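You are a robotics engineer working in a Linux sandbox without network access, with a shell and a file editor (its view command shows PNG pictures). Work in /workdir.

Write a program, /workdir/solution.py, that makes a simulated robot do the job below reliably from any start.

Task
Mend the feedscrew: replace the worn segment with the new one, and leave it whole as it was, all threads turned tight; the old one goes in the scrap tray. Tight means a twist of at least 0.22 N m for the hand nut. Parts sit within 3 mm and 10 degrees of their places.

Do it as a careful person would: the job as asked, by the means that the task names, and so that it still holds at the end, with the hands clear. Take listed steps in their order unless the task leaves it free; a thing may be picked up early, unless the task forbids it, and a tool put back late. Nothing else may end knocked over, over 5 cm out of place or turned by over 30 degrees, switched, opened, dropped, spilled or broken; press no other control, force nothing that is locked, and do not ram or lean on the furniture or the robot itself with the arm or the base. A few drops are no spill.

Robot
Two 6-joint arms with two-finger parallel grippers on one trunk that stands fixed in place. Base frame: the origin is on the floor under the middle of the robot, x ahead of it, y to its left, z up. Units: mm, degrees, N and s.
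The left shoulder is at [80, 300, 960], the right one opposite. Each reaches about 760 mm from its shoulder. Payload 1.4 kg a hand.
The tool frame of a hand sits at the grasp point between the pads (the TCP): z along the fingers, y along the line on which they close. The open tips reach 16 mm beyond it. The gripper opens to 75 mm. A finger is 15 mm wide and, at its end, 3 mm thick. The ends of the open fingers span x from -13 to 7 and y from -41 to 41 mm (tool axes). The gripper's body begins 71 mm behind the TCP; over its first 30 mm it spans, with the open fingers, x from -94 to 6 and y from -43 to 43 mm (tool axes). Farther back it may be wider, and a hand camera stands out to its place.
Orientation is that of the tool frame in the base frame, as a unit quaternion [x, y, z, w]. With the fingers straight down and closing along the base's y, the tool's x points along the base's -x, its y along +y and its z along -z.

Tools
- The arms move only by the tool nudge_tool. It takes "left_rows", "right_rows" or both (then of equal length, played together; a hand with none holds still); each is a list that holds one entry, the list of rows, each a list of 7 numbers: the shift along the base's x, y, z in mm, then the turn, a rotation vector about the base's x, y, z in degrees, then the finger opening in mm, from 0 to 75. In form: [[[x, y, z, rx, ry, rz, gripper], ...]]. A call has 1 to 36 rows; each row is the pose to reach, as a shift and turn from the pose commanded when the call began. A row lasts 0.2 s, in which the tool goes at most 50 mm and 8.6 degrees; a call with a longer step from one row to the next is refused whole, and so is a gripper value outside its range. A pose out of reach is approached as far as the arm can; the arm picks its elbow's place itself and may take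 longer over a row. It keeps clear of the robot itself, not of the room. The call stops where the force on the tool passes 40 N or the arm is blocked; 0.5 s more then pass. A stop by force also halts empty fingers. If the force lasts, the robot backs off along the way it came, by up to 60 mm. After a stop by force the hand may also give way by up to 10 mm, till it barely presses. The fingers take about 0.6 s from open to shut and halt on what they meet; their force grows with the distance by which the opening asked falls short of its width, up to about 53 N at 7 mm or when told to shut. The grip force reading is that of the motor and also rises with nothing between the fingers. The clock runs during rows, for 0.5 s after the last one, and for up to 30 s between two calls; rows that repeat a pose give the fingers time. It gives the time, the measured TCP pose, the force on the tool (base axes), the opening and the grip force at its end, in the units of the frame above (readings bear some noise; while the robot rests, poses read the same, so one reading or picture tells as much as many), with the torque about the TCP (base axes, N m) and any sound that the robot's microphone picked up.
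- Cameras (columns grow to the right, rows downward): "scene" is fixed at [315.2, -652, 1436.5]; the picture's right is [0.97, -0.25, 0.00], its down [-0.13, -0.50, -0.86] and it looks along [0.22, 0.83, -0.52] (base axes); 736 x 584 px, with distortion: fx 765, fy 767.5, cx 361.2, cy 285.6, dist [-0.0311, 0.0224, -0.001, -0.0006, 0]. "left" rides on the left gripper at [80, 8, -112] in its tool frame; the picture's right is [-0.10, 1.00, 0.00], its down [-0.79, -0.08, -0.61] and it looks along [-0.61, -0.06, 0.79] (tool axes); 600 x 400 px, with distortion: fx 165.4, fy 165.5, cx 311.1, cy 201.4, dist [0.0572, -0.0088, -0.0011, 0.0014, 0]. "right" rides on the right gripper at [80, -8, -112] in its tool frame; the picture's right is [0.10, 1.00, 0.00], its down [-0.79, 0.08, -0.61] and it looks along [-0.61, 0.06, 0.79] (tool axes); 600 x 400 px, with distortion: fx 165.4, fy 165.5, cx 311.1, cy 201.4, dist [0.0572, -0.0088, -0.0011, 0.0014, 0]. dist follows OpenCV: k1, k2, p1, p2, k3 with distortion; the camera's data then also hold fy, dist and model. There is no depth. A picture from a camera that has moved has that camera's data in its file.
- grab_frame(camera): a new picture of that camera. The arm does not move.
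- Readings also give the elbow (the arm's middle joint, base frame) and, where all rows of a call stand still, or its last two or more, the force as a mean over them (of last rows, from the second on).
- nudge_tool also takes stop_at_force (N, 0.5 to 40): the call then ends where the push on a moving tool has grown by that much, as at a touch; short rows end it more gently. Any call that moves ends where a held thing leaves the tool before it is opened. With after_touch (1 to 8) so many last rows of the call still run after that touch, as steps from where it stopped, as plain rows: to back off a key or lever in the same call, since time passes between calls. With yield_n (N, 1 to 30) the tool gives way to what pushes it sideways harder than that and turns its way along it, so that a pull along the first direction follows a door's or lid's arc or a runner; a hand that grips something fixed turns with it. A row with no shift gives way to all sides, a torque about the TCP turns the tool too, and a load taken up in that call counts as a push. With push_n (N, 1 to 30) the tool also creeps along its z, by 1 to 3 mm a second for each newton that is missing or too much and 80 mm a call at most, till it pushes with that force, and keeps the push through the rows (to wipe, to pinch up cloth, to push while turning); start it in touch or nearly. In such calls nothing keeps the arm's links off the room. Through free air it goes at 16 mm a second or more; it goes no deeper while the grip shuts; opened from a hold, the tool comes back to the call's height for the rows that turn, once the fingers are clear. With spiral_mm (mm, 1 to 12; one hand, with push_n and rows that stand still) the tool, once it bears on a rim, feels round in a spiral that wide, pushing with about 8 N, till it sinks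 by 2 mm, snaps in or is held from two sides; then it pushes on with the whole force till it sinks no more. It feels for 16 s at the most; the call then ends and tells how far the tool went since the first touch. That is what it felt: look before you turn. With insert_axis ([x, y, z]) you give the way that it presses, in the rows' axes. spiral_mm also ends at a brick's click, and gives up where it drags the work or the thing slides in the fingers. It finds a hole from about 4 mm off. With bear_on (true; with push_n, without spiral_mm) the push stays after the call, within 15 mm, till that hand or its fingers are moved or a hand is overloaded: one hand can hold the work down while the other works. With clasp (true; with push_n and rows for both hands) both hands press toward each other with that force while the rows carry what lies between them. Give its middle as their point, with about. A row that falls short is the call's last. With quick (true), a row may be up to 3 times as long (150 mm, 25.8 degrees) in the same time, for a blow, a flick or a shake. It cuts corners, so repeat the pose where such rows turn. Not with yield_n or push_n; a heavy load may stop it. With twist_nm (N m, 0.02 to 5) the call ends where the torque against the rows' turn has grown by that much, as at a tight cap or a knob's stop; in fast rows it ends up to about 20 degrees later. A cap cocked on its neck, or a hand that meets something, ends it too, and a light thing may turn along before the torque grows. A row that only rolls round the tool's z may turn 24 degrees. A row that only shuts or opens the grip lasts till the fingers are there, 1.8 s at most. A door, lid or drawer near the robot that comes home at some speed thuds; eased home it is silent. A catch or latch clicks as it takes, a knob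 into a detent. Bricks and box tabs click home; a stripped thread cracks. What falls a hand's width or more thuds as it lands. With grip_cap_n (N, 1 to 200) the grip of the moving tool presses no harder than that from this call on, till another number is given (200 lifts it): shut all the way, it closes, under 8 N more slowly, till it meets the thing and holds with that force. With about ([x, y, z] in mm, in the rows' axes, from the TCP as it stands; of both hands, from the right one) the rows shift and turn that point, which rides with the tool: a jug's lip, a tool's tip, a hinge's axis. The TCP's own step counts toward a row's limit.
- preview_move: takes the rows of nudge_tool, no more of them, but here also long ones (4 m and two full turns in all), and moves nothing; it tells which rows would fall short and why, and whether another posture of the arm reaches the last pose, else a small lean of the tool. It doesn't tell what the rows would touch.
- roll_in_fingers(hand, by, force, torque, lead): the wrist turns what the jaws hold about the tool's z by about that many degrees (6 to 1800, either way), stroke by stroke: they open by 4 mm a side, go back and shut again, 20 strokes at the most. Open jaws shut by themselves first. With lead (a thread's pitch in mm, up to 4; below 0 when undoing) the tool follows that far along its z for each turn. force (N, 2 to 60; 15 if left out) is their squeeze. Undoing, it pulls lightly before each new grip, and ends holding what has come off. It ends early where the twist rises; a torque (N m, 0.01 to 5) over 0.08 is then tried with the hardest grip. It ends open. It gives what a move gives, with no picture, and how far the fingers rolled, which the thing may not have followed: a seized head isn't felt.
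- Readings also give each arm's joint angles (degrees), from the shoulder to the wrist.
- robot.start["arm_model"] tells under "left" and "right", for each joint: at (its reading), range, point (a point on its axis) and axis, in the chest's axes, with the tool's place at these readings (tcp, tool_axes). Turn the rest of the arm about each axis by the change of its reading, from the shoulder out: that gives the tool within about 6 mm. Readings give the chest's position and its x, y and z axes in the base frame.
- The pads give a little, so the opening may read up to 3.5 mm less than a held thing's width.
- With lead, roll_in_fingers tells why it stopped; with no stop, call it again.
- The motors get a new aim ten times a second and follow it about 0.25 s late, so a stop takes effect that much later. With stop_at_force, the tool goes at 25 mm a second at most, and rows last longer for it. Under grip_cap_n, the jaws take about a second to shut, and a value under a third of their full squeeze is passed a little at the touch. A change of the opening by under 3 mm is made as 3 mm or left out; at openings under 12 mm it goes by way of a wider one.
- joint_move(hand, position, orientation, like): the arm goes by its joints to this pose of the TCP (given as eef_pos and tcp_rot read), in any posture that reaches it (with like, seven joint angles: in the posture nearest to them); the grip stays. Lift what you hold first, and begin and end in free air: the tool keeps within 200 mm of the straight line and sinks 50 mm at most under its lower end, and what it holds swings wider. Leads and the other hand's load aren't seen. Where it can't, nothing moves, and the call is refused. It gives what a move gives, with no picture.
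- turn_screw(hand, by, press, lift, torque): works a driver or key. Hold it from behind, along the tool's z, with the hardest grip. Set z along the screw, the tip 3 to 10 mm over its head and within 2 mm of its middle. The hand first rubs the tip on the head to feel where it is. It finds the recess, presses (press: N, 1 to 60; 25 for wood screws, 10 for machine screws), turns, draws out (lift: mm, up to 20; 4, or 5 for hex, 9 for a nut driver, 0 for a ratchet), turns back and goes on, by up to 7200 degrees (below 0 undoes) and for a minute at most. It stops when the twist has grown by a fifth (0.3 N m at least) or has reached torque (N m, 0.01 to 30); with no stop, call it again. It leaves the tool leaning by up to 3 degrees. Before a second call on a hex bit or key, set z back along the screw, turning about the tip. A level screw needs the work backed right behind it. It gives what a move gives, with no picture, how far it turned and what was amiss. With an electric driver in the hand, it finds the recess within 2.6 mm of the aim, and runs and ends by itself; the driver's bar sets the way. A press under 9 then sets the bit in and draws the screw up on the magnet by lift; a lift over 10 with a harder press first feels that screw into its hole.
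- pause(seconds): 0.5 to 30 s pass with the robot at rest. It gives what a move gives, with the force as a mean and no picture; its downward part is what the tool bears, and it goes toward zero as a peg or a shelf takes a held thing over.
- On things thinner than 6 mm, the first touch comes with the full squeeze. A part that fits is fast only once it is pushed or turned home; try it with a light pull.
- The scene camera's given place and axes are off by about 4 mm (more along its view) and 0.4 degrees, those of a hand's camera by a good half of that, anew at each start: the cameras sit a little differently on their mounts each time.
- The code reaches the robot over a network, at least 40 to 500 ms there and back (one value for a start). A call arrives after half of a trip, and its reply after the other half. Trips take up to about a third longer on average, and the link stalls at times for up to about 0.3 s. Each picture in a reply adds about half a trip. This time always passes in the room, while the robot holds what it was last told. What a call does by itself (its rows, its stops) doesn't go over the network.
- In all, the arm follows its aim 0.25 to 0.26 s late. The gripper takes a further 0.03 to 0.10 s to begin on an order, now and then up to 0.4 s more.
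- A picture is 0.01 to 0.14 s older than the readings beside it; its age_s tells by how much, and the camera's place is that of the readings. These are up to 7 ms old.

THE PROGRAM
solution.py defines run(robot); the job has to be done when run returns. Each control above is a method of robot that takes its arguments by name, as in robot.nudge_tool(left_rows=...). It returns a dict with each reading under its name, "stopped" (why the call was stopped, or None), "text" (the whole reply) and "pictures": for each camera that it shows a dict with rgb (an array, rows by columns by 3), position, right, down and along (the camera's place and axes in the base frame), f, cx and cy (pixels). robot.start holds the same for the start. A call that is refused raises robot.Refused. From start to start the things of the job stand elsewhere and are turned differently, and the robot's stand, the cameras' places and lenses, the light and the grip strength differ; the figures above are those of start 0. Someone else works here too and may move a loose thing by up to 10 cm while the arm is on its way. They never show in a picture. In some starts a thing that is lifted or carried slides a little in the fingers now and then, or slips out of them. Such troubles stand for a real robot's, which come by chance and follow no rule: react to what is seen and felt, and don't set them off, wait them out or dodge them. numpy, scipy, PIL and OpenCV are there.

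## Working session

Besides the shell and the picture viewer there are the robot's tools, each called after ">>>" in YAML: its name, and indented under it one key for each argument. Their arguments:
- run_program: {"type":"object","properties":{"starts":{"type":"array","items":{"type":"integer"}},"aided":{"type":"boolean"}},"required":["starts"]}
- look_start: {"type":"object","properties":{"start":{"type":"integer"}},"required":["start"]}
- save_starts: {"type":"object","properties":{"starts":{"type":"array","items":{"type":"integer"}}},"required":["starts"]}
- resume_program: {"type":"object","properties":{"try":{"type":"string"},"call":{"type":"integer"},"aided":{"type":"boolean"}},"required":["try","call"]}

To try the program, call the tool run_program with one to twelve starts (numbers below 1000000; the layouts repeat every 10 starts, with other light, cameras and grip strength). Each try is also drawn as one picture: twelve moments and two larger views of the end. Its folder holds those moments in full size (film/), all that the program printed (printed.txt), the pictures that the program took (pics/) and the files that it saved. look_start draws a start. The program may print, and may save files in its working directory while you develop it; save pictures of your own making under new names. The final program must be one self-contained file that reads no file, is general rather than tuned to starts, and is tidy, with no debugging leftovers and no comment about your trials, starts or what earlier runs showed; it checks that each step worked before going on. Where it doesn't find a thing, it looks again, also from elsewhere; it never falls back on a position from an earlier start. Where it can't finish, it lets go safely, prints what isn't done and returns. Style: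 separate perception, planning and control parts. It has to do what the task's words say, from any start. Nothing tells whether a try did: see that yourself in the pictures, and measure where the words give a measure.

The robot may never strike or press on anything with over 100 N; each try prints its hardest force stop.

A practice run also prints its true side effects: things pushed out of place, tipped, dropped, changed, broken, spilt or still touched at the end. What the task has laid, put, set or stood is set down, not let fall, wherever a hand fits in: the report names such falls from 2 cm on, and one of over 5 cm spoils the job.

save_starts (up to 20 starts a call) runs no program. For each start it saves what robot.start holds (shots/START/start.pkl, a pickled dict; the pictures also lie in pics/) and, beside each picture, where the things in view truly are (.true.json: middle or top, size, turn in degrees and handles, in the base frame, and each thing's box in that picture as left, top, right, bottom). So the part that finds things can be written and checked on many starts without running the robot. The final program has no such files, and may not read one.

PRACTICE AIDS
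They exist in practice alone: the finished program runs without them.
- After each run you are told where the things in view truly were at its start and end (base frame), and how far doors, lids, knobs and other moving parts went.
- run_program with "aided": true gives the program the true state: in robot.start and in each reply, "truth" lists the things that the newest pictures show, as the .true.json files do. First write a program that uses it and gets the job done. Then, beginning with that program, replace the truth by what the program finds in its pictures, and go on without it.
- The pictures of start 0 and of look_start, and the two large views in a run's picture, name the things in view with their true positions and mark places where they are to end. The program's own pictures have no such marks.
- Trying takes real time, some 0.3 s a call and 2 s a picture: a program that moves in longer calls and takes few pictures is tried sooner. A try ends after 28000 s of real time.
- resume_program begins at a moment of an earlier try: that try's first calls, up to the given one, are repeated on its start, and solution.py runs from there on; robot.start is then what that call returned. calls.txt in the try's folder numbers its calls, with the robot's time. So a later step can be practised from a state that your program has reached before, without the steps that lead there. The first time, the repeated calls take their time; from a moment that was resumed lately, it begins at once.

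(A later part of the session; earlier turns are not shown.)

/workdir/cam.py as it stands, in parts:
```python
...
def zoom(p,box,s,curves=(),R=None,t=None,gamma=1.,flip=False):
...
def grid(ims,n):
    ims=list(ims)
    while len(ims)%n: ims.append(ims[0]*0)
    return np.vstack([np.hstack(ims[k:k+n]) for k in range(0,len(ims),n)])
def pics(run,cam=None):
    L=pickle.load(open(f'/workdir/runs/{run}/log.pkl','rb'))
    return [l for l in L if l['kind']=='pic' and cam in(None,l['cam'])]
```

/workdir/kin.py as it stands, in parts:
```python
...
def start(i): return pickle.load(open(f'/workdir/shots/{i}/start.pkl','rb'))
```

View /workdir/v/a.png

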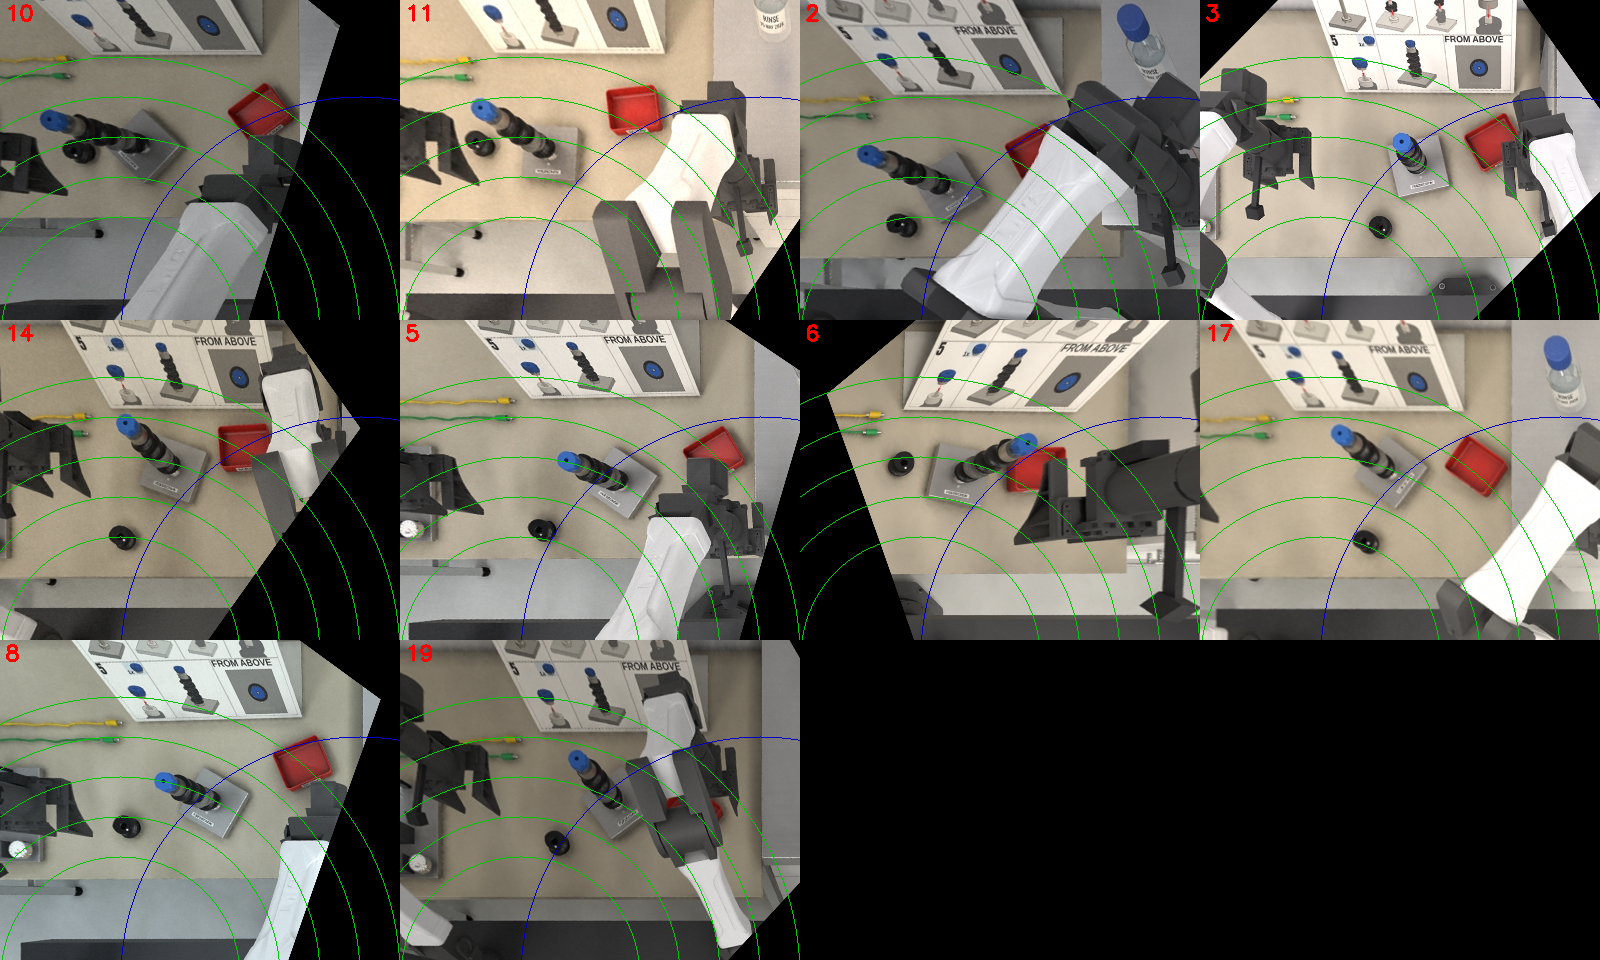

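```bash
cd /workdir; cat > devlib.py <<'E'
import numpy as np, pickle, json, cv2
from scipy.spatial.transform import Rotation as Rot
def rot(v): return Rot.from_rotvec(v).as_matrix()
def rvec(R): return np.degrees(Rot.from_matrix(R).as_rotvec())
def tool(az,tilt):
    return rot([0,0,np.radians(az)])@rot([0,-np.radians(tilt),0])@np.diag([-1.,1,-1])
def aztilt(R):
    y=R[:,1]; az=np.degrees(np.arctan2(-y[0],y[1])); M=rot([0,0,-np.radians(az)])@R
    return az,np.degrees(np.arctan2(M[0,2],-M[2,2])),np.degrees(np.arcsin(y[2]))
def f1(v): return '['+' '.join(f'{x:.1f}' for x in v)+']'
def U(az): return np.array([np.cos(np.radians(az)),np.sin(np.radians(az)),0])
Z=np.array([0,0,1.])
J=[0,1,3,4,5,6]
class Kin:
    def __init__(s,start,hand):
        m=start['arm_model'][hand]
        s.at=np.array(m['at'])[J]; s.rng=np.array(m['range'])[J]
        C=np.array(start['chest axes']).T; c=np.array(start['chest position'])
        s.pt=np.array(m['point'])[J]@C.T+c; s.ax=np.array(m['axis'])[J]@C.T
        s.ax/=np.linalg.norm(s.ax,axis=1)[:,None]
        s.tcp=C@np.array(m['tcp'])+c; s.R0=Rot.from_matrix(C@np.array(m['tool_axes']).T).as_matrix()
        s.K=[np.array([[0,-a[2],a[1]],[a[2],0,-a[0]],[-a[1],a[0],0]]) for a in s.ax]
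    def fk(s,q,jac=False):
        R=np.eye(3);t=np.zeros(3);P=[];A=[]
        for i in range(6):
            p=s.pt[i];th=np.radians(q[i]-s.at[i]);K=s.K[i]
            Ri=np.eye(3)+np.sin(th)*K+(1-np.cos(th))*K@K
            P.append(R@p+t);A.append(R@s.ax[i])
            t=t+R@(p-Ri@p);R=R@Ri
        x=R@s.tcp+t;Q=R@s.R0
        if not jac: return x,Q
        P=np.array(P);A=np.array(A)
        return x,Q,np.vstack([np.cross(A,x-P).T,A.T]),P
    def ik(s,x,Q,q=None,margin=0):
        q=np.array(s.at if q is None else q,float)
        for it in range(40):
            y,R,Jm,_=s.fk(q,True)
            e=np.r_[x-y,200*Rot.from_matrix(Q@R.T).as_rotvec()]
            if np.linalg.norm(e)<0.03: return q,0.
            Jm=Jm*np.r_[1,1,1,200,200,200][:,None]
            d=np.degrees(np.linalg.solve(Jm.T@Jm+25*np.eye(6),Jm.T@e))
            d*=min(1,20/np.abs(d).max())
            lo=s.rng[:,0]+margin; lo[2]=max(lo[2],16+margin)
            q=np.clip(q+d,lo,s.rng[:,1]-margin)
        return q,np.linalg.norm(e)
LOG=[]
class Arm:
    def __init__(s,robot,hand='left'):
        s.robot=robot;s.hand=hand;s.r=robot.start;s.w=s.width
        s.kin=Kin(robot.start,hand)
        s.band=np.array([.3,.72,.55,.6,.36,.28]);s.bias=np.zeros(6)
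        s.cp,s.cR=s.p,s.R;s.dir=np.zeros(6);s.gp,s.gR=s.p,s.R
    @property
    def p(s): return np.array(s.r[s.hand+'_eef_pos'],float)
    @property
    def R(s): return Rot.from_quat(s.r[s.hand+'_tcp_rot']).as_matrix()
    @property
    def width(s): return s.r[s.hand+'_width']
    @property
    def q(s): return s.kin.ik(s.p,s.R,np.array(s.r[s.hand+'_joint angles'])[J])[0]
    def show(s,tag=''):
        r=s.r;h=s.hand
        snd=[l for l in r['text'].split('\n') if not l.startswith(('left','right','time','chest'))]
        print(f"{tag} t={r['time_s']:.0f} p={f1(s.p)} err={f1(s.p-s.gp)} {f1(rvec(s.R@s.gR.T))} F={f1(r[h+'_contact_force'])} M={r[h+'_moment']} w={s.width} g={r[h+'_gripper_force']}",r['stopped'] or '',snd or '')
    def rows(s,rows,tag='',**kw):
        s.r=s.robot.nudge_tool(**{s.hand+'_rows':[[list(map(float,r)) for r in rows]]},**kw)
        s.w=rows[-1][6]
        s.cp=s.cp+np.array(rows[-1][:3]);s.cR=rot(np.radians(rows[-1][3:6]))@s.cR
        if s.r['stopped'] or 'push_n' in kw or 'yield_n' in kw: s.cp,s.cR=s.p,s.R;s.dir[:]=0
        LOG.append(dict(kind='move',tag=tag,rows=rows,kw=kw,r={k:v for k,v in s.r.items() if k!='pictures'}))
        if tag: s.show(tag)
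        return s.r
    def follow(s,poses,w=None,hold=1,learn=True,**kw):
        w=s.w if w is None else w
        q=s.q;q0=q.copy();ext=q.copy();sg=s.dir.copy();rows=[];trav=np.zeros(6)
        for p,R in poses:
            q,e=s.kin.ik(p,R,q)
            if e>3: print('IK short',e)
            d=q-ext
            flip=(np.abs(d)>0.06)&(np.sign(d)!=sg)
            sg=np.where(flip,np.sign(d),sg);trav=np.where(flip,0,trav)
            fw=np.sign(d)==sg;trav+=np.abs(d)*fw;ext=np.where(fw,q,ext)
            pc,Rc=s.kin.fk(q+s.bias+sg*s.band)
            rows.append([*(pc-s.cp),*rvec(Rc@s.cR.T),w])
        s.dir=sg;s.gp,s.gR=poses[-1]
        r=s.rows(rows+[rows[-1]]*hold,**kw)
        if learn and not r['stopped'] and 'push_n' not in kw:
            err=np.clip(q-s.q,-.5,.5)*(sg!=0)
            s.bias+=0.6*err;s.band=np.clip(s.band+0.2*sg*err,0.1,1.5)
        return r
    def line(s,p,R=None,step=35,astep=6,**kw):
        R=s.gR if R is None else R
        d=np.array(p)-s.p;rv=rvec(R@s.R.T)
        n=int(max(1,np.ceil(np.linalg.norm(d)/step),np.ceil(np.linalg.norm(rv)/astep)))
        return s.follow([(s.p+d*k/n,rot(np.radians(rv*k/n))@s.R) for k in range(1,n+1)],**kw)
    def goto(s,p,R=None,tol=1.0,tag='',**kw):
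        for k in range(3):
            s.line(p,R,**kw)
            if np.linalg.norm(s.p-p)<tol or s.r['stopped']: break
        if tag: s.show(f'{tag}({k+1})')
    def grip(s,w,**kw): return s.rows([[0,0,0,0,0,0,w]]*2,**kw)
    def pic(s,cam,tag=''):
        r=s.robot.grab_frame(camera=cam)
        LOG.append(dict(kind='pic',tag=tag,cam=cam,pic=r['pictures'][cam],r={k:v for k,v in s.r.items() if k!='pictures'},truth=r.get('truth')))
        return r
def save(): pickle.dump(LOG,open('log.pkl','wb'))
def thing(r,name): return [t for t in r['truth'] if t['name']==name and 'centre' in t]
def tr(r,*names):
    print('     T',' | '.join(f"{n[:4]} {[int(c) for c in t['centre']]} y{t['yaw']:.0f} t{t['tilt']}" for n in names for t in thing(r,n)))
def run(robot):
    try: exp(robot)
    finally: save()
E
cat > e4.py <<'E'
def exp(robot):
    if 'arm_model' not in robot.start: print('no model',list(robot.start))
    a=Arm(robot)
    m=np.array([517,151,0.])
    az0=np.degrees(np.arctan2(m[1]-300,m[0]-60))
    def azof(p): return np.degrees(np.arctan2(p[1]-300,p[0]-60))
    for name,zt,dz,spot,T in [('hand nut',929,-5,(520,300),35),('end collar',897,2,(520,390),35),('segment',881,-6,(440,350),35),('segment',853,-6,(430,440),35)]:
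        R=tool(az0,T);back=U(az0)*-3
        if name=='hand nut': a.goto(m+Z*(zt+dz)+back,R,w=60,tag='at')
        else:
            a.line(m+Z*950+back,R,w=75)
            a.goto(m+Z*(zt+dz)+back,R,step=20,tag='at')
        a.pic('left',name+' at')
        r=a.grip(0,grip_cap_n=20,tag='shut');tr(r,name)
        h={'hand nut':24,'end collar':16,'segment':28}[name]
        r=a.line(m+Z*(912+8+h+dz)+back,step=8,learn=False,tag='lift');tr(r,name,'mandrel')
        a.pic('left',name+' lifted');a.pic('scene',name+' lifted')
        sp=np.array([*spot,0.]);R2=tool(azof(sp),T)
        a.line(sp+Z*a.p[2],R2)
        a.goto(sp+Z*(740+h+dz+12),R2,tag='over')
        r=a.line(sp+Z*(740+h+dz-6),step=3,learn=False,stop_at_force=5,tag='down');tr(r,name)
        a.pic('left',name+' down')
        r=a.grip(75,tag='open');tr(r,name)
        a.line(sp+Z*810)
        a.pic('left',name+' parked')
        a.line(sp+Z*950)
    a.goto(m+Z*930-60*U(az0),tool(az0,25));a.pic('left','shaft');a.pic('scene','shaft')
    a.goto(m+Z*960+25*U(az0),tool(az0,40));a.pic('left','shaft');a.pic('scene','shaft')
E
cat devlib.py e4.py > solution.py; tail -2 runs/004_start4/calls.txt
```

```text
64 221.5 s nudge_tool
65 229.6 s nudge_tool
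```

>>> resume_program:
  try: "004_start4"
  call: 65
  aided: true

```text
start 4: the program ran to its end; ended at 332 s after 84 calls; force stops 0; side effects: none; picture: runs/005_start4/film.png
truly, at the start (base frame, mm): mandrel middle [517.0, 151.0, 826.0], turned -110.0 degrees; segment middle [517.0, 151.0, 782.0], turned -110.0 degrees; segment middle [347.0, 271.0, 754.0], turned -40.0 degrees; segment middle [517.0, 151.0, 839.0], turned -110.0 degrees; segment middle [517.0, 151.0, 867.0], turned -110.0 degrees; end collar middle [517.0, 151.0, 889.0], turned -110.0 degrees; hand nut middle [517.0, 151.0, 909.0], turned -110.0 degrees; worn segment middle [517.0, 151.0, 810.0], turned -110.0 degrees; scrap tray top [567.0, -25.0, 744.0], turned -86.0 degrees; green plug middle [607.0, 385.0, 747.0], turned -180.0 degrees; lab bottle middle [620.0, -400.0, 938.0], turned -90.0 degrees; lab beaker middle [450.0, -510.0, 917.0], turned -90.0 degrees; yellow plug middle [649.0, 377.0, 747.0], turned 0.0 degrees; scrap tray middle [567.0, -25.0, 754.0], turned -86.0 degrees; top left counter drawer middle [522.0, -570.0, 744.0], slid to 0.0 (shut 0.0, open 445.0); leaflet middle [767.0, 98.0, 873.0], turned -90.0 degrees
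truly, at the end (base frame, mm): mandrel middle [517.0, 151.0, 826.0], turned -110.0 degrees; segment middle [517.0, 151.0, 782.0], turned -110.0 degrees; segment middle [347.0, 271.0, 754.0], turned -40.0 degrees; segment middle [438.0, 442.0, 754.0], turned -73.0 degrees; segment middle [440.0, 349.0, 754.0], turned -85.0 degrees; end collar middle [525.0, 389.0, 748.0], turned -59.0 degrees; hand nut middle [518.0, 300.0, 752.0], turned -2.0 degrees; worn segment middle [517.0, 151.0, 810.0], turned -111.0 degrees; scrap tray top [567.0, -25.0, 744.0], turned -86.0 degrees; leaflet middle [767.0, 98.0, 873.0], turned -90.0 degrees; scrap tray middle [567.0, -25.0, 754.0], turned -86.0 degrees; lab bottle middle [620.0, -400.0, 938.0], turned -90.0 degrees; lab beaker middle [450.0, -510.0, 917.0], turned -90.0 degrees; cap middle [620.0, -400.0, 999.0], turned -90.0 degrees; green plug middle [607.0, 385.0, 747.0], turned -180.0 degrees; yellow plug middle [649.0, 377.0, 747.0], turned 0.0 degrees
truly, parts that move: top left counter drawer slides from 0 (shut) to 445 (open) mm: 0 at the start, 0 to 0 on the way, 0 at the end
F=[1.4 0.4 -2.7] M=[-0.04, 0.0, -0.04] w=52.8 g=16.5  
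down t=294 p=[435.8 350.4 765.5] err=[-4.2 0.4 9.5] [-0.0 1.1 0.4] F=[1.0 -1.1 -3.3] M=[0.08, -0.05, -0.01] w=52.8 g=17.1 stopped in row 3 (left hand): the force on the tool changed by as much as was asked; the commanded pose now lies on the row's line, as far along as the tool got ["stopped in row 3 (left hand): the force on the tool changed by as much as was asked; the commanded pose now lies on the row's line, as far along as the tool got"]
     T segm [517, 151, 782] y-110 t0 | segm [347, 271, 754] y-40 t0 | segm [517, 151, 839] y-110 t0 | segm [440, 350, 757] y-85 t1
open t=295 p=[436.6 350.2 765.8] err=[-3.4 0.2 9.8] [-0.0 0.9 0.3] F=[1.9 -0.7 -0.9] M=[0.01, 0.03, 0.0] w=74.9 g=0.1  
     T segm [517, 151, 782] y-110 t0 | segm [347, 271, 754] y-40 t0 | segm [517, 151, 839] y-110 t0 | segm [440, 349, 754] y-85 t0
at(3) t=304 p=[512.6 152.3 845.8] err=[-1.5 0.4 -1.2] [0.2 0.2 0.0] F=[-3.1 1.5 0.1] M=[0.05, -0.03, 0.03] w=74.9 g=0.0  
shut t=307 p=[512.6 152.1 845.4] err=[-1.5 0.2 -1.6] [0.1 0.4 0.1] F=[-2.7 1.3 0.6] M=[0.01, -0.02, -0.01] w=53.2 g=16.4  
     T segm [517, 151, 782] y-110 t0 | segm [347, 271, 754] y-40 t0 | segm [517, 151, 839] y-110 t0 | segm [440, 349, 754] y-85 t0
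lift t=311 p=[513.8 153.0 936.0] err=[-0.3 1.1 -6.0] [0.2 0.9 -0.1] F=[0.9 -0.9 -4.1] M=[-0.01, -0.11, 0.06] w=52.8 g=16.4  
     T segm [517, 151, 782] y-110 t0 | segm [347, 271, 754] y-40 t0 | segm [518, 150, 927] y-112 t1 | segm [440, 349, 754] y-85 t0 | mand [517, 151, 826] y-110 t0
over(2) t=316 p=[429.7 440.6 773.9] err=[-0.3 0.6 -0.1] [0.1 -0.0 0.2] F=[-0.6 -0.4 0.5] M=[0.02, 0.04, 0.01] w=52.8 g=16.3  
down t=318 p=[432.7 440.9 761.4] err=[2.7 0.9 5.4] [0.4 -1.1 0.1] F=[0.6 0.0 -0.3] M=[0.03, 0.03, 0.02] w=52.8 g=16.5 stopped in row 7 (left hand): the force on the tool changed by as much as was asked; the commanded pose now lies on the row's line, as far along as the tool got ["stopped in row 7 (left hand): the force on the tool changed by as much as was asked; the commanded pose now lies on the row's line, as far along as the tool got"]
     T segm [517, 151, 782] y-110 t0 | segm [347, 271, 754] y-40 t0 | segm [439, 442, 755] y-73 t3 | segm [440, 349, 754] y-85 t0
open t=320 p=[432.5 441.2 761.4] err=[2.5 1.2 5.4] [0.3 -1.1 0.1] F=[0.1 -0.5 -0.7] M=[0.06, -0.02, 0.02] w=74.5 g=0.1  
     T segm [517, 151, 782] y-110 t0 | segm [347, 271, 754] y-40 t0 | segm [438, 442, 754] y-73 t0 | segm [440, 349, 754] y-85 t0
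```

```bash
cd /workdir; sed 's/stopped in row.*/STOP/' runs/005_start4/printed.txt | head -30 | cut -c1-210; python3 -c "
from cam import *
P=pics('005_start4','left')
print([p['tag'] for p in P])
cv2.imwrite('v/a.png',grid([zoom(P[i]['pic'],(240,100,390,260),3,flip=True,gamma=0.8) for i in (0,1,2,4,5,6,8,9,13,11,16,17)],4))
"
```

```text
at(3) t=234 p=[513.3 150.9 922.8] err=[-0.8 -1.0 -1.2] [-0.4 0.2 -0.2] F=[0.7 1.5 0.6] M=[-0.06, 0.0, -0.07] w=60.2 g=0.1  
shut t=237 p=[514.0 151.3 923.5] err=[-0.1 -0.6 -0.5] [0.0 0.1 -0.4] F=[-2.6 2.0 1.5] M=[-0.03, -0.06, -0.01] w=37.1 g=16.3  
     T hand [517, 151, 917] y-21 t0
lift t=238 p=[513.3 151.9 934.2] err=[-0.8 -0.0 -4.8] [0.2 0.7 -0.4] F=[0.8 0.4 -2.5] M=[-0.02, -0.06, -0.05] w=37.1 g=16.5  
     T hand [516, 151, 927] y-21 t1 | mand [517, 151, 826] y-110 t0
over(3) t=244 p=[519.5 298.6 770.5] err=[-0.5 -1.4 -0.5] [-0.0 -0.0 -0.4] F=[2.6 0.9 -1.8] M=[-0.08, 0.06, -0.05] w=37.1 g=15.9  
down t=246 p=[516.3 300.3 759.6] err=[-3.7 0.3 6.6] [0.1 0.7 -0.1] F=[1.3 0.1 -1.8] M=[-0.03, 0.0, -0.04] w=37.1 g=16.3 STOP
     T hand [520, 299, 753] y-2 t1
open t=248 p=[516.4 300.4 759.7] err=[-3.6 0.4 6.7] [0.2 0.7 0.1] F=[-0.2 0.3 -0.9] M=[0.0, -0.02, -0.03] w=74.9 g=0.0  
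     T hand [518, 300, 752] y-2 t0
at(3) t=256 p=[513.2 151.7 898.7] err=[-0.9 -0.2 -0.3] [0.2 -0.0 0.1] F=[-1.7 0.3 0.7] M=[0.06, 0.0, -0.04] w=74.9 g=0.0  
shut t=260 p=[513.5 151.4 898.7] err=[-0.6 -0.5 -0.3] [0.2 -0.0 0.1] F=[-2.4 0.6 0.9] M=[-0.01, -0.08, 0.01] w=36.8 g=16.7  
     T end  [517, 150, 889] y-88 t0
lift t=262 p=[514.4 153.3 935.6] err=[0.3 1.4 -2.4] [0.4 0.4 0.2] F=[-0.2 -0.9 -2.1] M=[0.01, -0.06, 0.04] w=36.8 g=16.6  
     T end  [517, 151, 925] y-88 t1 | mand [517, 151, 826] y-110 t0
over(3) t=268 p=[518.5 391.6 769.5] err=[-1.5 1.6 -0.5] [0.4 0.3 0.4] F=[-0.7 0.4 -2.0] M=[-0.05, -0.06, 0.03] w=36.8 g=16.9  
down t=270 p=[520.9 390.3 757.2] err=[0.9 0.3 5.2] [-0.1 -0.5 -0.0] F=[0.0 0.1 0.8] M=[0.03, 0.0, 0.02] w=36.8 g=16.5 STOP
     T end  [525, 389, 748] y-59 t1
open t=272 p=[520.8 390.5 757.2] err=[0.8 0.5 5.2] [-0.1 -0.5 -0.0] F=[0.8 0.5 -0.6] M=[0.04, 0.02, 0.01] w=74.5 g=0.1  
     T end  [525, 389, 748] y-59 t0
at(3) t=281 p=[514.4 151.7 874.9] err=[0.3 -0.2 -0.1] [-0.4 0.1 -0.2] F=[2.1 0.1 -2.0] M=[0.08, -0.02, 0.0] w=74.5 g=0.1  
shut t=284 p=[513.9 152.4 876.7] err=[-0.2 0.5 1.7] [-0.3 0.0 0.1] F=[-0.4 0.3 -0.4] M=[0.05, -0.1, -0.03] w=52.8 g=16.5  
     T segm [517, 151, 782] y-110 t0 | segm [347, 271, 754] y-40 t0 | segm [517, 151, 839] y-110 t0 | segm [517, 151, 867] y-111 t0
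lift t=286 p=[511.7 153.3 938.1] err=[-2.4 1.4 -3.9] [0.4 0.4 0.2] F=[-0.2 -0.9 -3.6] M=[-0.06, -0.07, -0.03] w=52.8 g=17.0  
     T segm [517, 151, 782] y-110 t0 | segm [347, 271, 754] y-40 t0 | segm [517, 151, 839] y-110 t0 | segm [515, 152, 928] y-111 t1 | mand [517, 151, 826] y-110 t0
over(3) t=292 p=[439.7 351.0 774.1] err=[-0.3 1.0 0.1] [0.3 0.1 0.4] F=[1.4 0.4 -2.7] M=[-0.04, 0.0, -0.04] w=52.8 g=16.5  
down t=294 p=[435.8 350.4 765.5] err=[-4.2 0.4 9.5] [-0.0 1.1 0.4] F=[1.0 -1.1 -3.3] M=[0.08, -0.05, -0.01] w=52.8 g=17.1 STOP
     T segm [517, 151, 782] y-110 t0 | segm [347, 271, 754] y-40 t0 | segm [517, 151, 839] y-110 t0 | segm [440, 350, 757] y-85 t1
open t=295 p=[436.6 350.2 765.8] err=[-3.4 0.2 9.8] [-0.0 0.9 0.3] F=[1.9 -0.7 -0.9] M=[0.01, 0.03, 0.0] w=74.9 g=0.1  
     T segm [517, 151, 782] y-110 t0 | segm [347, 271, 754] y-40 t0 | segm [517, 151, 839] y-110 t0 | segm [440, 349, 754] y-85 t0
['hand nut at', 'hand nut lifted', 'hand nut down', 'hand nut parked', 'end collar at', 'end collar lifted', 'end collar down', 'end collar parked', 'segment at', 'segment lifted', 'segment down', 'segment parked', 'segment at', 'segment lifted', 'segment down', 'segment parked', 'shaft', 'shaft']
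```

View /workdir/v/a.png

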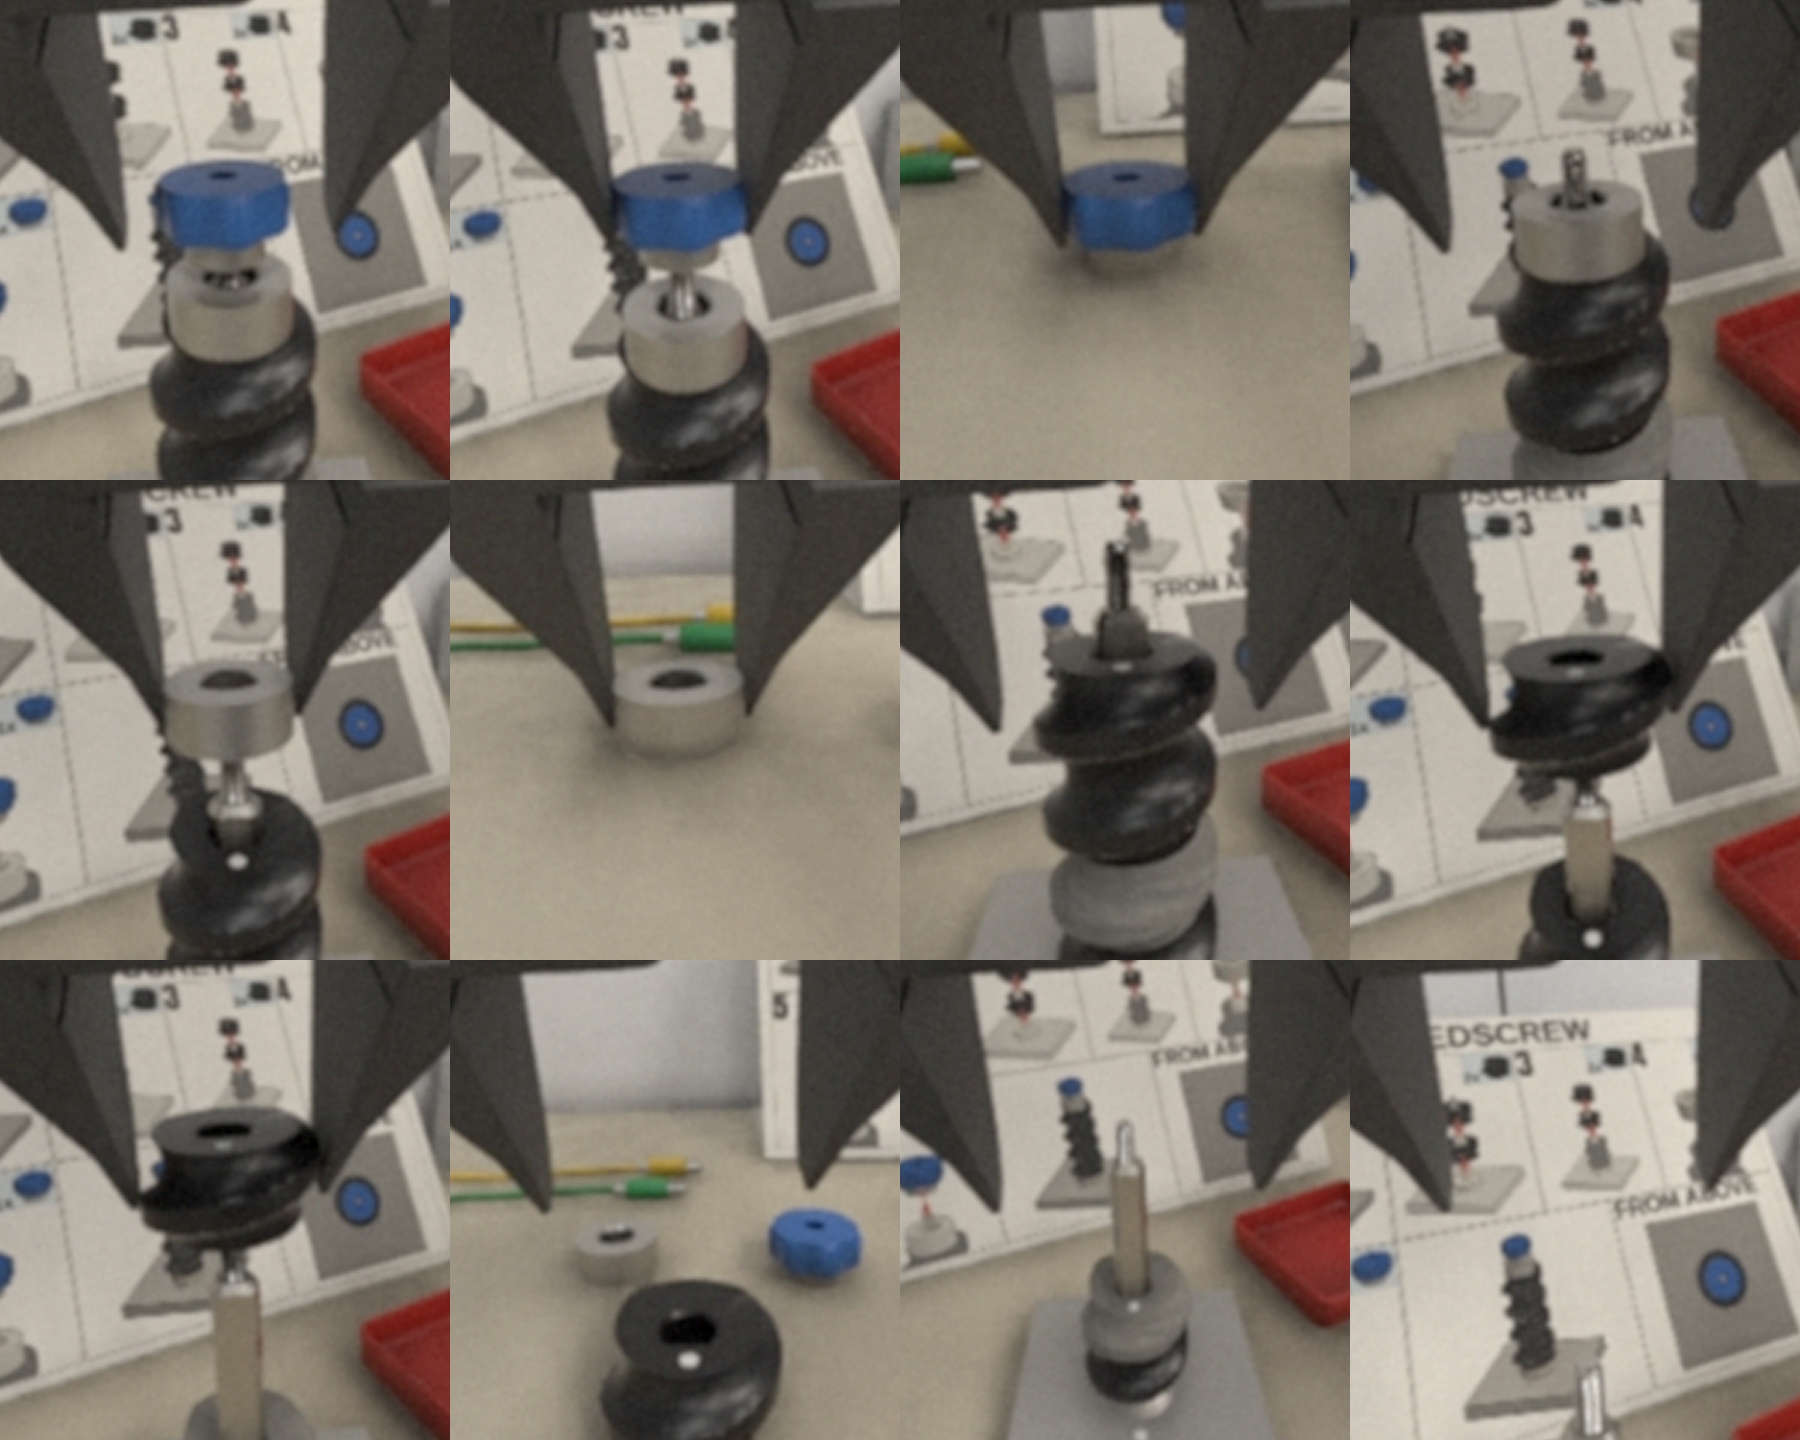

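```bash
cd /workdir; tail -1 runs/005_start4/calls.txt; sed -i "s/r\['stopped'\] or '',snd or '')/(r['stopped'] or '')[:50],[l[:90] for l in snd if not l.startswith('stopped')] or '')/" devlib.py; cat > e5.py <<'E'
def exp(robot):
    a=Arm(robot)
    m=np.array([517,151,0.])
    az0=np.degrees(np.arctan2(m[1]-300,m[0]-60))
    T=50;R=tool(az0,T);c=m-3*U(az0);dz=-5
    a.line(c+Z*940-U(az0)*60,R,w=75)
    a.line(c+Z*(825+dz)-U(az0)*60,R,w=75)
    a.goto(c+Z*(825+dz),R,step=15,tag='at')
    a.pic('left','worn at');a.pic('scene','worn at')
    r=a.grip(0,grip_cap_n=25,tag='shut');tr(r,'worn segment')
    H=28+dz
    r=a.line(c+Z*(924+H),step=10,learn=False,tag='lift');tr(r,'worn segment','mandrel')
    a.pic('left','worn lifted');a.pic('scene','worn lifted')
    for dr,dt,dy in [(0,0,0),(2,0,0),(-2,0,0),(0,2,0),(0,-2,0),(4,0,0),(0,4,0),(0,0,4),(0,0,-4),(0,0,8),(0,0,-8),(0,0,14),(0,0,-14),(0,0,22)]:
        p=m+dr*U(az0)+dt*U(az0+90)-3*U(az0+dy);Rk=tool(az0+dy,T)
        a.line(p+Z*(926+H),Rk);a.goto(p+Z*(917+H),Rk,tol=0.8)
        print('trial',dr,dt,dy,end='');tr(a.r,'worn segment')
        r=a.line(p+Z*(880+H),Rk,step=5,learn=False,tag='  down');tr(r,'worn segment','mandrel')
        a.line(p+Z*(926+H),Rk,step=10,learn=False)
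E
cat devlib.py e5.py > solution.py
```

```text
149 331.5 s grab_frame
```

>>> resume_program:
  try: "005_start4"
  call: 149
  aided: true

```text
start 4: the program crashed; ended at 395 s after 48 calls; force stops 0; side effects: screw segment worn is still touched; picture: runs/006_start4/film.png
truly, at the start (base frame, mm): mandrel middle [517.0, 151.0, 826.0], turned -110.0 degrees; segment middle [517.0, 151.0, 782.0], turned -110.0 degrees; segment middle [347.0, 271.0, 754.0], turned -40.0 degrees; segment middle [517.0, 151.0, 839.0], turned -110.0 degrees; segment middle [517.0, 151.0, 867.0], turned -110.0 degrees; end collar middle [517.0, 151.0, 889.0], turned -110.0 degrees; hand nut middle [517.0, 151.0, 909.0], turned -110.0 degrees; worn segment middle [517.0, 151.0, 810.0], turned -110.0 degrees; scrap tray top [567.0, -25.0, 744.0], turned -86.0 degrees; green plug middle [607.0, 385.0, 747.0], turned -180.0 degrees; lab bottle middle [620.0, -400.0, 938.0], turned -90.0 degrees; lab beaker middle [450.0, -510.0, 917.0], turned -90.0 degrees; yellow plug middle [649.0, 377.0, 747.0], turned 0.0 degrees; scrap tray middle [567.0, -25.0, 754.0], turned -86.0 degrees; top left counter drawer middle [522.0, -570.0, 744.0], slid to 0.0 (shut 0.0, open 445.0); leaflet middle [767.0, 98.0, 873.0], turned -90.0 degrees
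truly, at the end (base frame, mm): mandrel middle [517.0, 151.0, 826.0], turned -110.0 degrees; segment middle [517.0, 151.0, 782.0], turned -110.0 degrees; segment middle [347.0, 271.0, 754.0], turned -40.0 degrees; segment middle [438.0, 442.0, 754.0], turned -73.0 degrees; segment middle [440.0, 349.0, 754.0], turned -85.0 degrees; end collar middle [525.0, 389.0, 748.0], turned -59.0 degrees; hand nut middle [518.0, 300.0, 752.0], turned -2.0 degrees; worn segment middle [535.0, 153.0, 925.0], turned -109.0 degrees; scrap tray top [567.0, -25.0, 744.0], turned -86.0 degrees; leaflet middle [767.0, 98.0, 873.0], turned -90.0 degrees; scrap tray middle [567.0, -25.0, 754.0], turned -86.0 degrees; lab bottle middle [620.0, -400.0, 938.0], turned -90.0 degrees; lab beaker middle [450.0, -510.0, 917.0], turned -90.0 degrees; green plug middle [607.0, 385.0, 747.0], turned -180.0 degrees; cap middle [620.0, -400.0, 999.0], turned -90.0 degrees; yellow plug middle [649.0, 377.0, 747.0], turned 0.0 degrees
truly, parts that move: top left counter drawer slides from 0 (shut) to 445 (open) mm: 0 at the start, 0 to 0 on the way, 0 at the end
98] y-109 t6 | mand [517, 151, 826] y-110 t0
trial -2 0 0     T worn [512, 155, 928] y-109 t7
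  down t=366 p=[517.5 149.7 910.8] err=[5.3 -2.8 7.8] [-1.0 -1.7 -0.0] F=[1.5 -0.7 1.3] M=[-0.01, 0.08, -0.02] w=45.5 g=21.9  
     T worn [518, 151, 899] y-109 t5 | mand [517, 151, 826] y-110 t0
trial 0 2 0     T worn [514, 155, 927] y-109 t7
  down t=373 p=[518.3 150.2 911.6] err=[3.5 -3.6 8.6] [-1.2 -1.4 -0.5] F=[-2.8 -0.4 1.3] M=[-0.02, 0.06, 0.05] w=45.5 g=21.5  
     T worn [518, 151, 900] y-109 t6 | mand [517, 151, 826] y-110 t0
trial 0 -2 0     T worn [514, 153, 927] y-108 t8
  down t=381 p=[517.7 147.2 910.0] err=[4.2 -2.8 7.0] [-0.6 -1.2 -0.2] F=[-0.2 0.5 2.7] M=[0.0, -0.02, -0.01] w=45.5 g=21.1  
     T worn [518, 151, 899] y-109 t6 | mand [517, 151, 826] y-110 t0
trial 4 0 0     T worn [518, 153, 928] y-109 t8
  down t=388 p=[517.8 148.1 909.7] err=[-0.2 -2.6 6.7] [-0.4 -0.3 -0.4] F=[-2.0 0.2 4.2] M=[0.02, 0.05, -0.01] w=45.5 g=21.4  
     T worn [518, 151, 898] y-109 t6 | mand [517, 151, 826] y-110 t0
trial 0 4 0     T worn [516, 159, 927] y-108 t6
  down t=395 p=[533.3 149.2 934.4] err=[17.9 -6.5 31.4] [-2.0 -6.3 -0.1] F=[-0.6 1.6 5.8] M=[0.02, 0.15, -0.01] w=45.5 g=21.4  
     T worn [535, 153, 925] y-109 t7 | mand [517, 151, 826] y-110 t0
Traceback (most recent call last):
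  File "solution.py", line 111, in run
    try: exp(robot)
         ~~~^^^^^^^
  File "solution.py", line 131, in exp
    a.line(p+Z*(926+H),Rk,step=10,learn=False)
    ~~~~~~^^^^^^^^^^^^^^^^^^^^^^^^^^^^^^^^^^^^
  File "solution.py", line 95, in line
    return s.follow([(s.p+d*k/n,rot(np.radians(rv*k/n))@s.R) for k in range(1,n+1)],**kw)
           ~~~~~~~~^^^^^^^^^^^^^^^^^^^^^^^^^^^^^^^^^^^^^^^^^^^^^^^^^^^^^^^^^^^^^^^^^^^^^^
  File "solution.py", line 86, in follow
    r=s.rows(rows+[rows[-1]]*hold,**kw)
  File "solution.py", line 66, in rows
    s.r=s.robot.nudge_tool(**{s.hand+'_rows':[[list(map(float,r)) for r in rows]]},**kw)
        ~~~~~~~~~~~~~~~~~~^^^^^^^^^^^^^^^^^^^^^^^^^^^^^^^^^^^^^^^^^^^^^^^^^^^^^^^^^^^^^^
Refused: row 1 steps farther than a row can; nothing moved
```

```bash
cd /workdir; R=$(ls -d runs/* | tail -1); echo $R; head -22 $R/printed.txt | cut -c1-180
```

```text
runs/006_start4
at(3) t=338 p=[514.9 150.9 820.8] err=[0.8 -1.0 0.8] [-0.2 -0.2 -0.4] F=[-3.3 0.8 0.4] M=[0.03, 0.04, 0.04] w=74.5 g=0.0  
shut t=341 p=[516.1 149.3 822.2] err=[2.0 -2.6 2.2] [-0.4 -0.6 -0.9] F=[-0.2 0.1 0.7] M=[-0.02, 0.02, 0.02] w=45.5 g=21.5  
     T worn [517, 151, 811] y-109 t0
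lift t=345 p=[512.0 152.0 944.2] err=[-2.1 0.1 -2.8] [0.0 0.6 -0.0] F=[0.3 -0.1 -2.5] M=[-0.04, -0.04, -0.03] w=45.5 g=21.3  
     T worn [513, 154, 931] y-108 t1 | mand [517, 151, 826] y-110 t0
trial 0 0 0     T worn [515, 154, 927] y-108 t1
  down t=351 p=[515.9 149.7 907.4] err=[1.8 -2.2 4.4] [-0.5 -0.7 -0.4] F=[1.5 -1.0 2.3] M=[0.03, 0.11, 0.01] w=45.5 g=21.7  
     T worn [517, 151, 895] y-108 t0 | mand [517, 151, 826] y-110 t0
trial 2 0 0     T worn [519, 153, 930] y-108 t0
  down t=360 p=[518.1 149.1 909.4] err=[2.1 -2.2 6.4] [-0.7 -0.7 -0.4] F=[0.0 0.0 2.5] M=[0.02, 0.08, 0.03] w=45.5 g=21.3  
     T worn [518, 151, 898] y-109 t6 | mand [517, 151, 826] y-110 t0
trial -2 0 0     T worn [512, 155, 928] y-109 t7
  down t=366 p=[517.5 149.7 910.8] err=[5.3 -2.8 7.8] [-1.0 -1.7 -0.0] F=[1.5 -0.7 1.3] M=[-0.01, 0.08, -0.02] w=45.5 g=21.9  
     T worn [518, 151, 899] y-109 t5 | mand [517, 151, 826] y-110 t0
trial 0 2 0     T worn [514, 155, 927] y-109 t7
  down t=373 p=[518.3 150.2 911.6] err=[3.5 -3.6 8.6] [-1.2 -1.4 -0.5] F=[-2.8 -0.4 1.3] M=[-0.02, 0.06, 0.05] w=45.5 g=21.5  
     T worn [518, 151, 900] y-109 t6 | mand [517, 151, 826] y-110 t0
trial 0 -2 0     T worn [514, 153, 927] y-108 t8
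  down t=381 p=[517.7 147.2 910.0] err=[4.2 -2.8 7.0] [-0.6 -1.2 -0.2] F=[-0.2 0.5 2.7] M=[0.0, -0.02, -0.01] w=45.5 g=21.1  
     T worn [518, 151, 899] y-109 t6 | mand [517, 151, 826] y-110 t0
trial 4 0 0     T worn [518, 153, 928] y-109 t8
  down t=388 p=[517.8 148.1 909.7] err=[-0.2 -2.6 6.7] [-0.4 -0.3 -0.4] F=[-2.0 0.2 4.2] M=[0.02, 0.05, -0.01] w=45.5 g=21.4  
```

```bash
cd /workdir; cat > e6.py <<'E'
def exp(robot):
    a=Arm(robot);b=Arm(robot,'right')
    m=np.array([517,151,0.])
    az0=np.degrees(np.arctan2(m[1]-300,m[0]-60))
    def sh(tag):
        q=a.q;_,_,Jm,_=a.kin.fk(q,True);qc=a.kin.ik(a.cp,a.cR,q)[0]
        W=np.r_[np.array(a.r['left_contact_force'])/1000,a.r['left_moment']]
        print(tag,'p',f1(a.p),'lead',np.round(qc-q,2),'tau',np.round(-Jm.T@W,2),'F',a.r['left_contact_force'],a.r['left_moment'])
    # side view of the left hand
    P=np.array([400,40,850.])
    a.line([400,200,980],tool(-20,20),w=75)
    a.goto(P,tool(-20,0),w=0)
    b.line([380,-200,960]);b.goto([390,-90,840],tool(60,40),w=75);b.show('right')
    a.pic('right','side');a.pic('scene','side')
    b.goto([400,-40,900],tool(70,40),w=75);a.pic('right','side2')
    b.line([380,-220,960],tool(0,0))
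    # finger tips on the table
    for T,P in ((35,[400,40,0.]),(50,[440,20,0.])):
        az=np.degrees(np.arctan2(P[1]-300,P[0]-60));P=np.array(P)
        a.line(P+Z*800,tool(az,T),w=0);a.goto(P+Z*765,tool(az,T));sh('free')
        for k in range(8):
            a.rows([[0,0,-5,0,0,0,0]]*3);sh(f'T{T} down')
        a.line(P+Z*800,tool(az,T),step=10,learn=False)
    # sideways push on the worn segment's neighbour
    a.line([400,100,900],tool(az0,35),w=75)
    a.goto(m+Z*875-3*U(az0),tool(az0,35));a.grip(0,grip_cap_n=40);sh('on shaft')
    for d in (U(az0+90),-U(az0)):
        for k in range(4):
            a.rows([[*(d*8),0,0,0,0]]*3);sh('side');tr(a.r,'mandrel')
        a.rows([[*(-d*32),0,0,0,0]]*3)
    a.grip(75)
E
sed -i 's/        d=np.array(p)-s.p;rv=rvec(R@s.R.T)/        d=np.array(p)-s.p;rv=rvec(R@s.R.T);p=np.array(p,float)/' devlib.py
python3 - <<'E'
s=open('/workdir/devlib.py').read()
s=s.replace("""        s.dir=sg;s.gp,s.gR=poses[-1]
""","""        s.dir=sg;s.gp,s.gR=poses[-1]
        f=np.array(rows[0][:6]);n=int(np.ceil(max(np.linalg.norm(f[:3])/48,np.linalg.norm(f[3:])/8.4)))
        rows=[[*(f*k/n),w] for k in range(1,n)]+rows
""")
open('/workdir/devlib.py','w').write(s)
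E
cat devlib.py e6.py > solution.py
```

```text
(no output)
```

>>> resume_program:
  try: "005_start4"
  call: 149
  aided: true

```text
start 4: the program ran to its end; ended at 408 s after 57 calls; force stops 0; side effects: none; picture: runs/007_start4/film.png
truly, at the start (base frame, mm): mandrel middle [517.0, 151.0, 826.0], turned -110.0 degrees; segment middle [517.0, 151.0, 782.0], turned -110.0 degrees; segment middle [347.0, 271.0, 754.0], turned -40.0 degrees; segment middle [517.0, 151.0, 839.0], turned -110.0 degrees; segment middle [517.0, 151.0, 867.0], turned -110.0 degrees; end collar middle [517.0, 151.0, 889.0], turned -110.0 degrees; hand nut middle [517.0, 151.0, 909.0], turned -110.0 degrees; worn segment middle [517.0, 151.0, 810.0], turned -110.0 degrees; scrap tray top [567.0, -25.0, 744.0], turned -86.0 degrees; green plug middle [607.0, 385.0, 747.0], turned -180.0 degrees; lab bottle middle [620.0, -400.0, 938.0], turned -90.0 degrees; lab beaker middle [450.0, -510.0, 917.0], turned -90.0 degrees; yellow plug middle [649.0, 377.0, 747.0], turned 0.0 degrees; scrap tray middle [567.0, -25.0, 754.0], turned -86.0 degrees; top left counter drawer middle [522.0, -570.0, 744.0], slid to 0.0 (shut 0.0, open 445.0); leaflet middle [767.0, 98.0, 873.0], turned -90.0 degrees
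truly, at the end (base frame, mm): mandrel middle [513.0, 150.0, 826.0], turned -113.0 degrees; segment middle [513.0, 150.0, 782.0], turned -113.0 degrees; segment middle [347.0, 271.0, 754.0], turned -40.0 degrees; segment middle [438.0, 442.0, 754.0], turned -73.0 degrees; segment middle [440.0, 349.0, 754.0], turned -85.0 degrees; end collar middle [525.0, 389.0, 748.0], turned -59.0 degrees; hand nut middle [518.0, 300.0, 752.0], turned -2.0 degrees; worn segment middle [513.0, 149.0, 810.0], turned -114.0 degrees; scrap tray top [567.0, -25.0, 744.0], turned -86.0 degrees; scrap tray middle [567.0, -25.0, 754.0], turned -86.0 degrees; leaflet middle [767.0, 98.0, 873.0], turned -90.0 degrees; green plug middle [607.0, 385.0, 747.0], turned -180.0 degrees; yellow plug middle [649.0, 377.0, 747.0], turned 0.0 degrees; lab bottle middle [620.0, -400.0, 938.0], turned -90.0 degrees; lab beaker middle [450.0, -510.0, 917.0], turned -90.0 degrees; cap middle [620.0, -400.0, 999.0], turned -90.0 degrees
truly, parts that move: top left counter drawer slides from 0 (shut) to 445 (open) mm: 0 at the start, 0 to 0 on the way, 0 at the end
0.09 -0.08 -0.08 -0.21  0.08] F [0.5, 1.3, 0.6] [0.07, 0.08, -0.02]
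T50 down p [442.8 16.8 757.4] lead [-0.47  1.92 -1.04 -0.52 -0.1  -0.19] tau [-0.04  0.6   0.28  0.13  0.01  0.03] F [-0.2, 0.1, 1.6] [0.07, 0.06, -0.02]
T50 down p [443.4 16.9 753.7] lead [-0.39  2.07 -1.22 -0.2  -0.03 -0.22] tau [-0.01  0.77  0.26  0.14  0.    0.03] F [-0.5, 0.4, 2.2] [0.07, 0.07, -0.02]
T50 down p [444.3 16.5 753.3] lead [-0.36  2.82 -1.4  -0.39  0.01 -0.16] tau [-0.66  2.62  0.39  0.39  0.25 -0.02] F [-4.2, 1.5, 7.9] [0.07, 0.09, -0.05]
T50 down p [444.9 15.6 753.0] lead [-0.44  3.62 -1.49 -0.86 -0.1  -0.15] tau [ 0.15  2.87 -0.28  0.16 -0.03  0.01] F [-5.6, 4.6, 9.8] [0.05, 0.12, -0.03]
T50 down p [446.2 14.8 752.7] lead [-0.41  4.26 -1.79 -0.54 -0.06 -0.18] tau [-0.13  4.24  0.07  0.49  0.02  0.  ] F [-7.4, 5.1, 13.6] [0.11, 0.11, 0.01]
on shaft p [516.9 151.1 877.1] lead [-0.16  0.42 -1.09 -0.38 -0.1  -0.52] tau [-0.09  0.11  0.44  0.28 -0.13  0.02] F [1.3, -0.8, 0.1] [0.19, 0.0, 0.08]
side p [517.4 153.1 877.0] lead [-0.96  0.46 -1.18 -0.32 -0.58 -1.16] tau [-1.19  0.42  0.85  0.45 -0.04 -0.09] F [1.2, -3.6, 0.8] [0.49, -0.02, 0.28]
     T mand [517, 151, 826] y-110 t0
side p [517.4 154.0 877.1] lead [-1.66  0.53 -1.24 -0.39 -0.03 -0.58] tau [-1.95  0.41  0.69  0.41  0.09 -0.01] F [0.1, -4.8, 0.6] [0.62, -0.2, 0.23]
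     T mand [517, 151, 826] y-110 t0
side p [517.9 155.4 877.0] lead [-2.1   0.66 -1.54 -0.07  0.96 -0.34] tau [-2.44  0.01  0.74  0.47  0.28  0.01] F [1.4, -6.1, -0.1] [0.68, 0.01, 0.15]
     T mand [517, 151, 826] y-110 t0
side p [518.7 157.1 877.4] lead [-2.48  0.74 -1.63 -0.03  1.86 -0.5 ] tau [-3.21 -0.1  -0.12 -0.06  0.59 -0.06] F [-2.1, -6.6, -0.2] [0.57, -0.17, 0.12]
     T mand [517, 152, 827] y-110 t1
side p [516.6 151.3 877.4] lead [-0.01 -0.27 -0.59  1.16  0.65  0.78] tau [ 0.29  0.72  2.6   1.78 -0.3   0.18] F [7.8, -1.9, 0.1] [0.23, -0.09, 0.0]
     T mand [517, 151, 826] y-110 t0
side p [515.9 151.2 877.2] lead [-0.1  -0.91 -0.4   3.08  0.48  0.59] tau [-0.13  1.04  3.63  2.32 -0.11  0.14] F [10.6, -3.7, 0.6] [0.24, 0.1, -0.02]
     T mand [517, 151, 826] y-110 t0
side p [513.6 152.2 878.0] lead [-0.03 -1.33 -0.19  4.4   0.57  0.55] tau [-0.03  0.92  4.03  2.68 -0.07  0.16] F [12.3, -3.9, -0.2] [0.13, 0.01, -0.08]
     T mand [516, 151, 827] y-110 t1
side p [509.7 153.4 879.3] lead [-0.05 -1.47 -0.22  5.55  0.56  0.59] tau [-0.24 -1.99  1.89  1.97 -0.09  0.2 ] F [12.3, -4.4, -6.8] [0.21, -0.11, -0.06]
     T mand [513, 152, 829] y-110 t2
```

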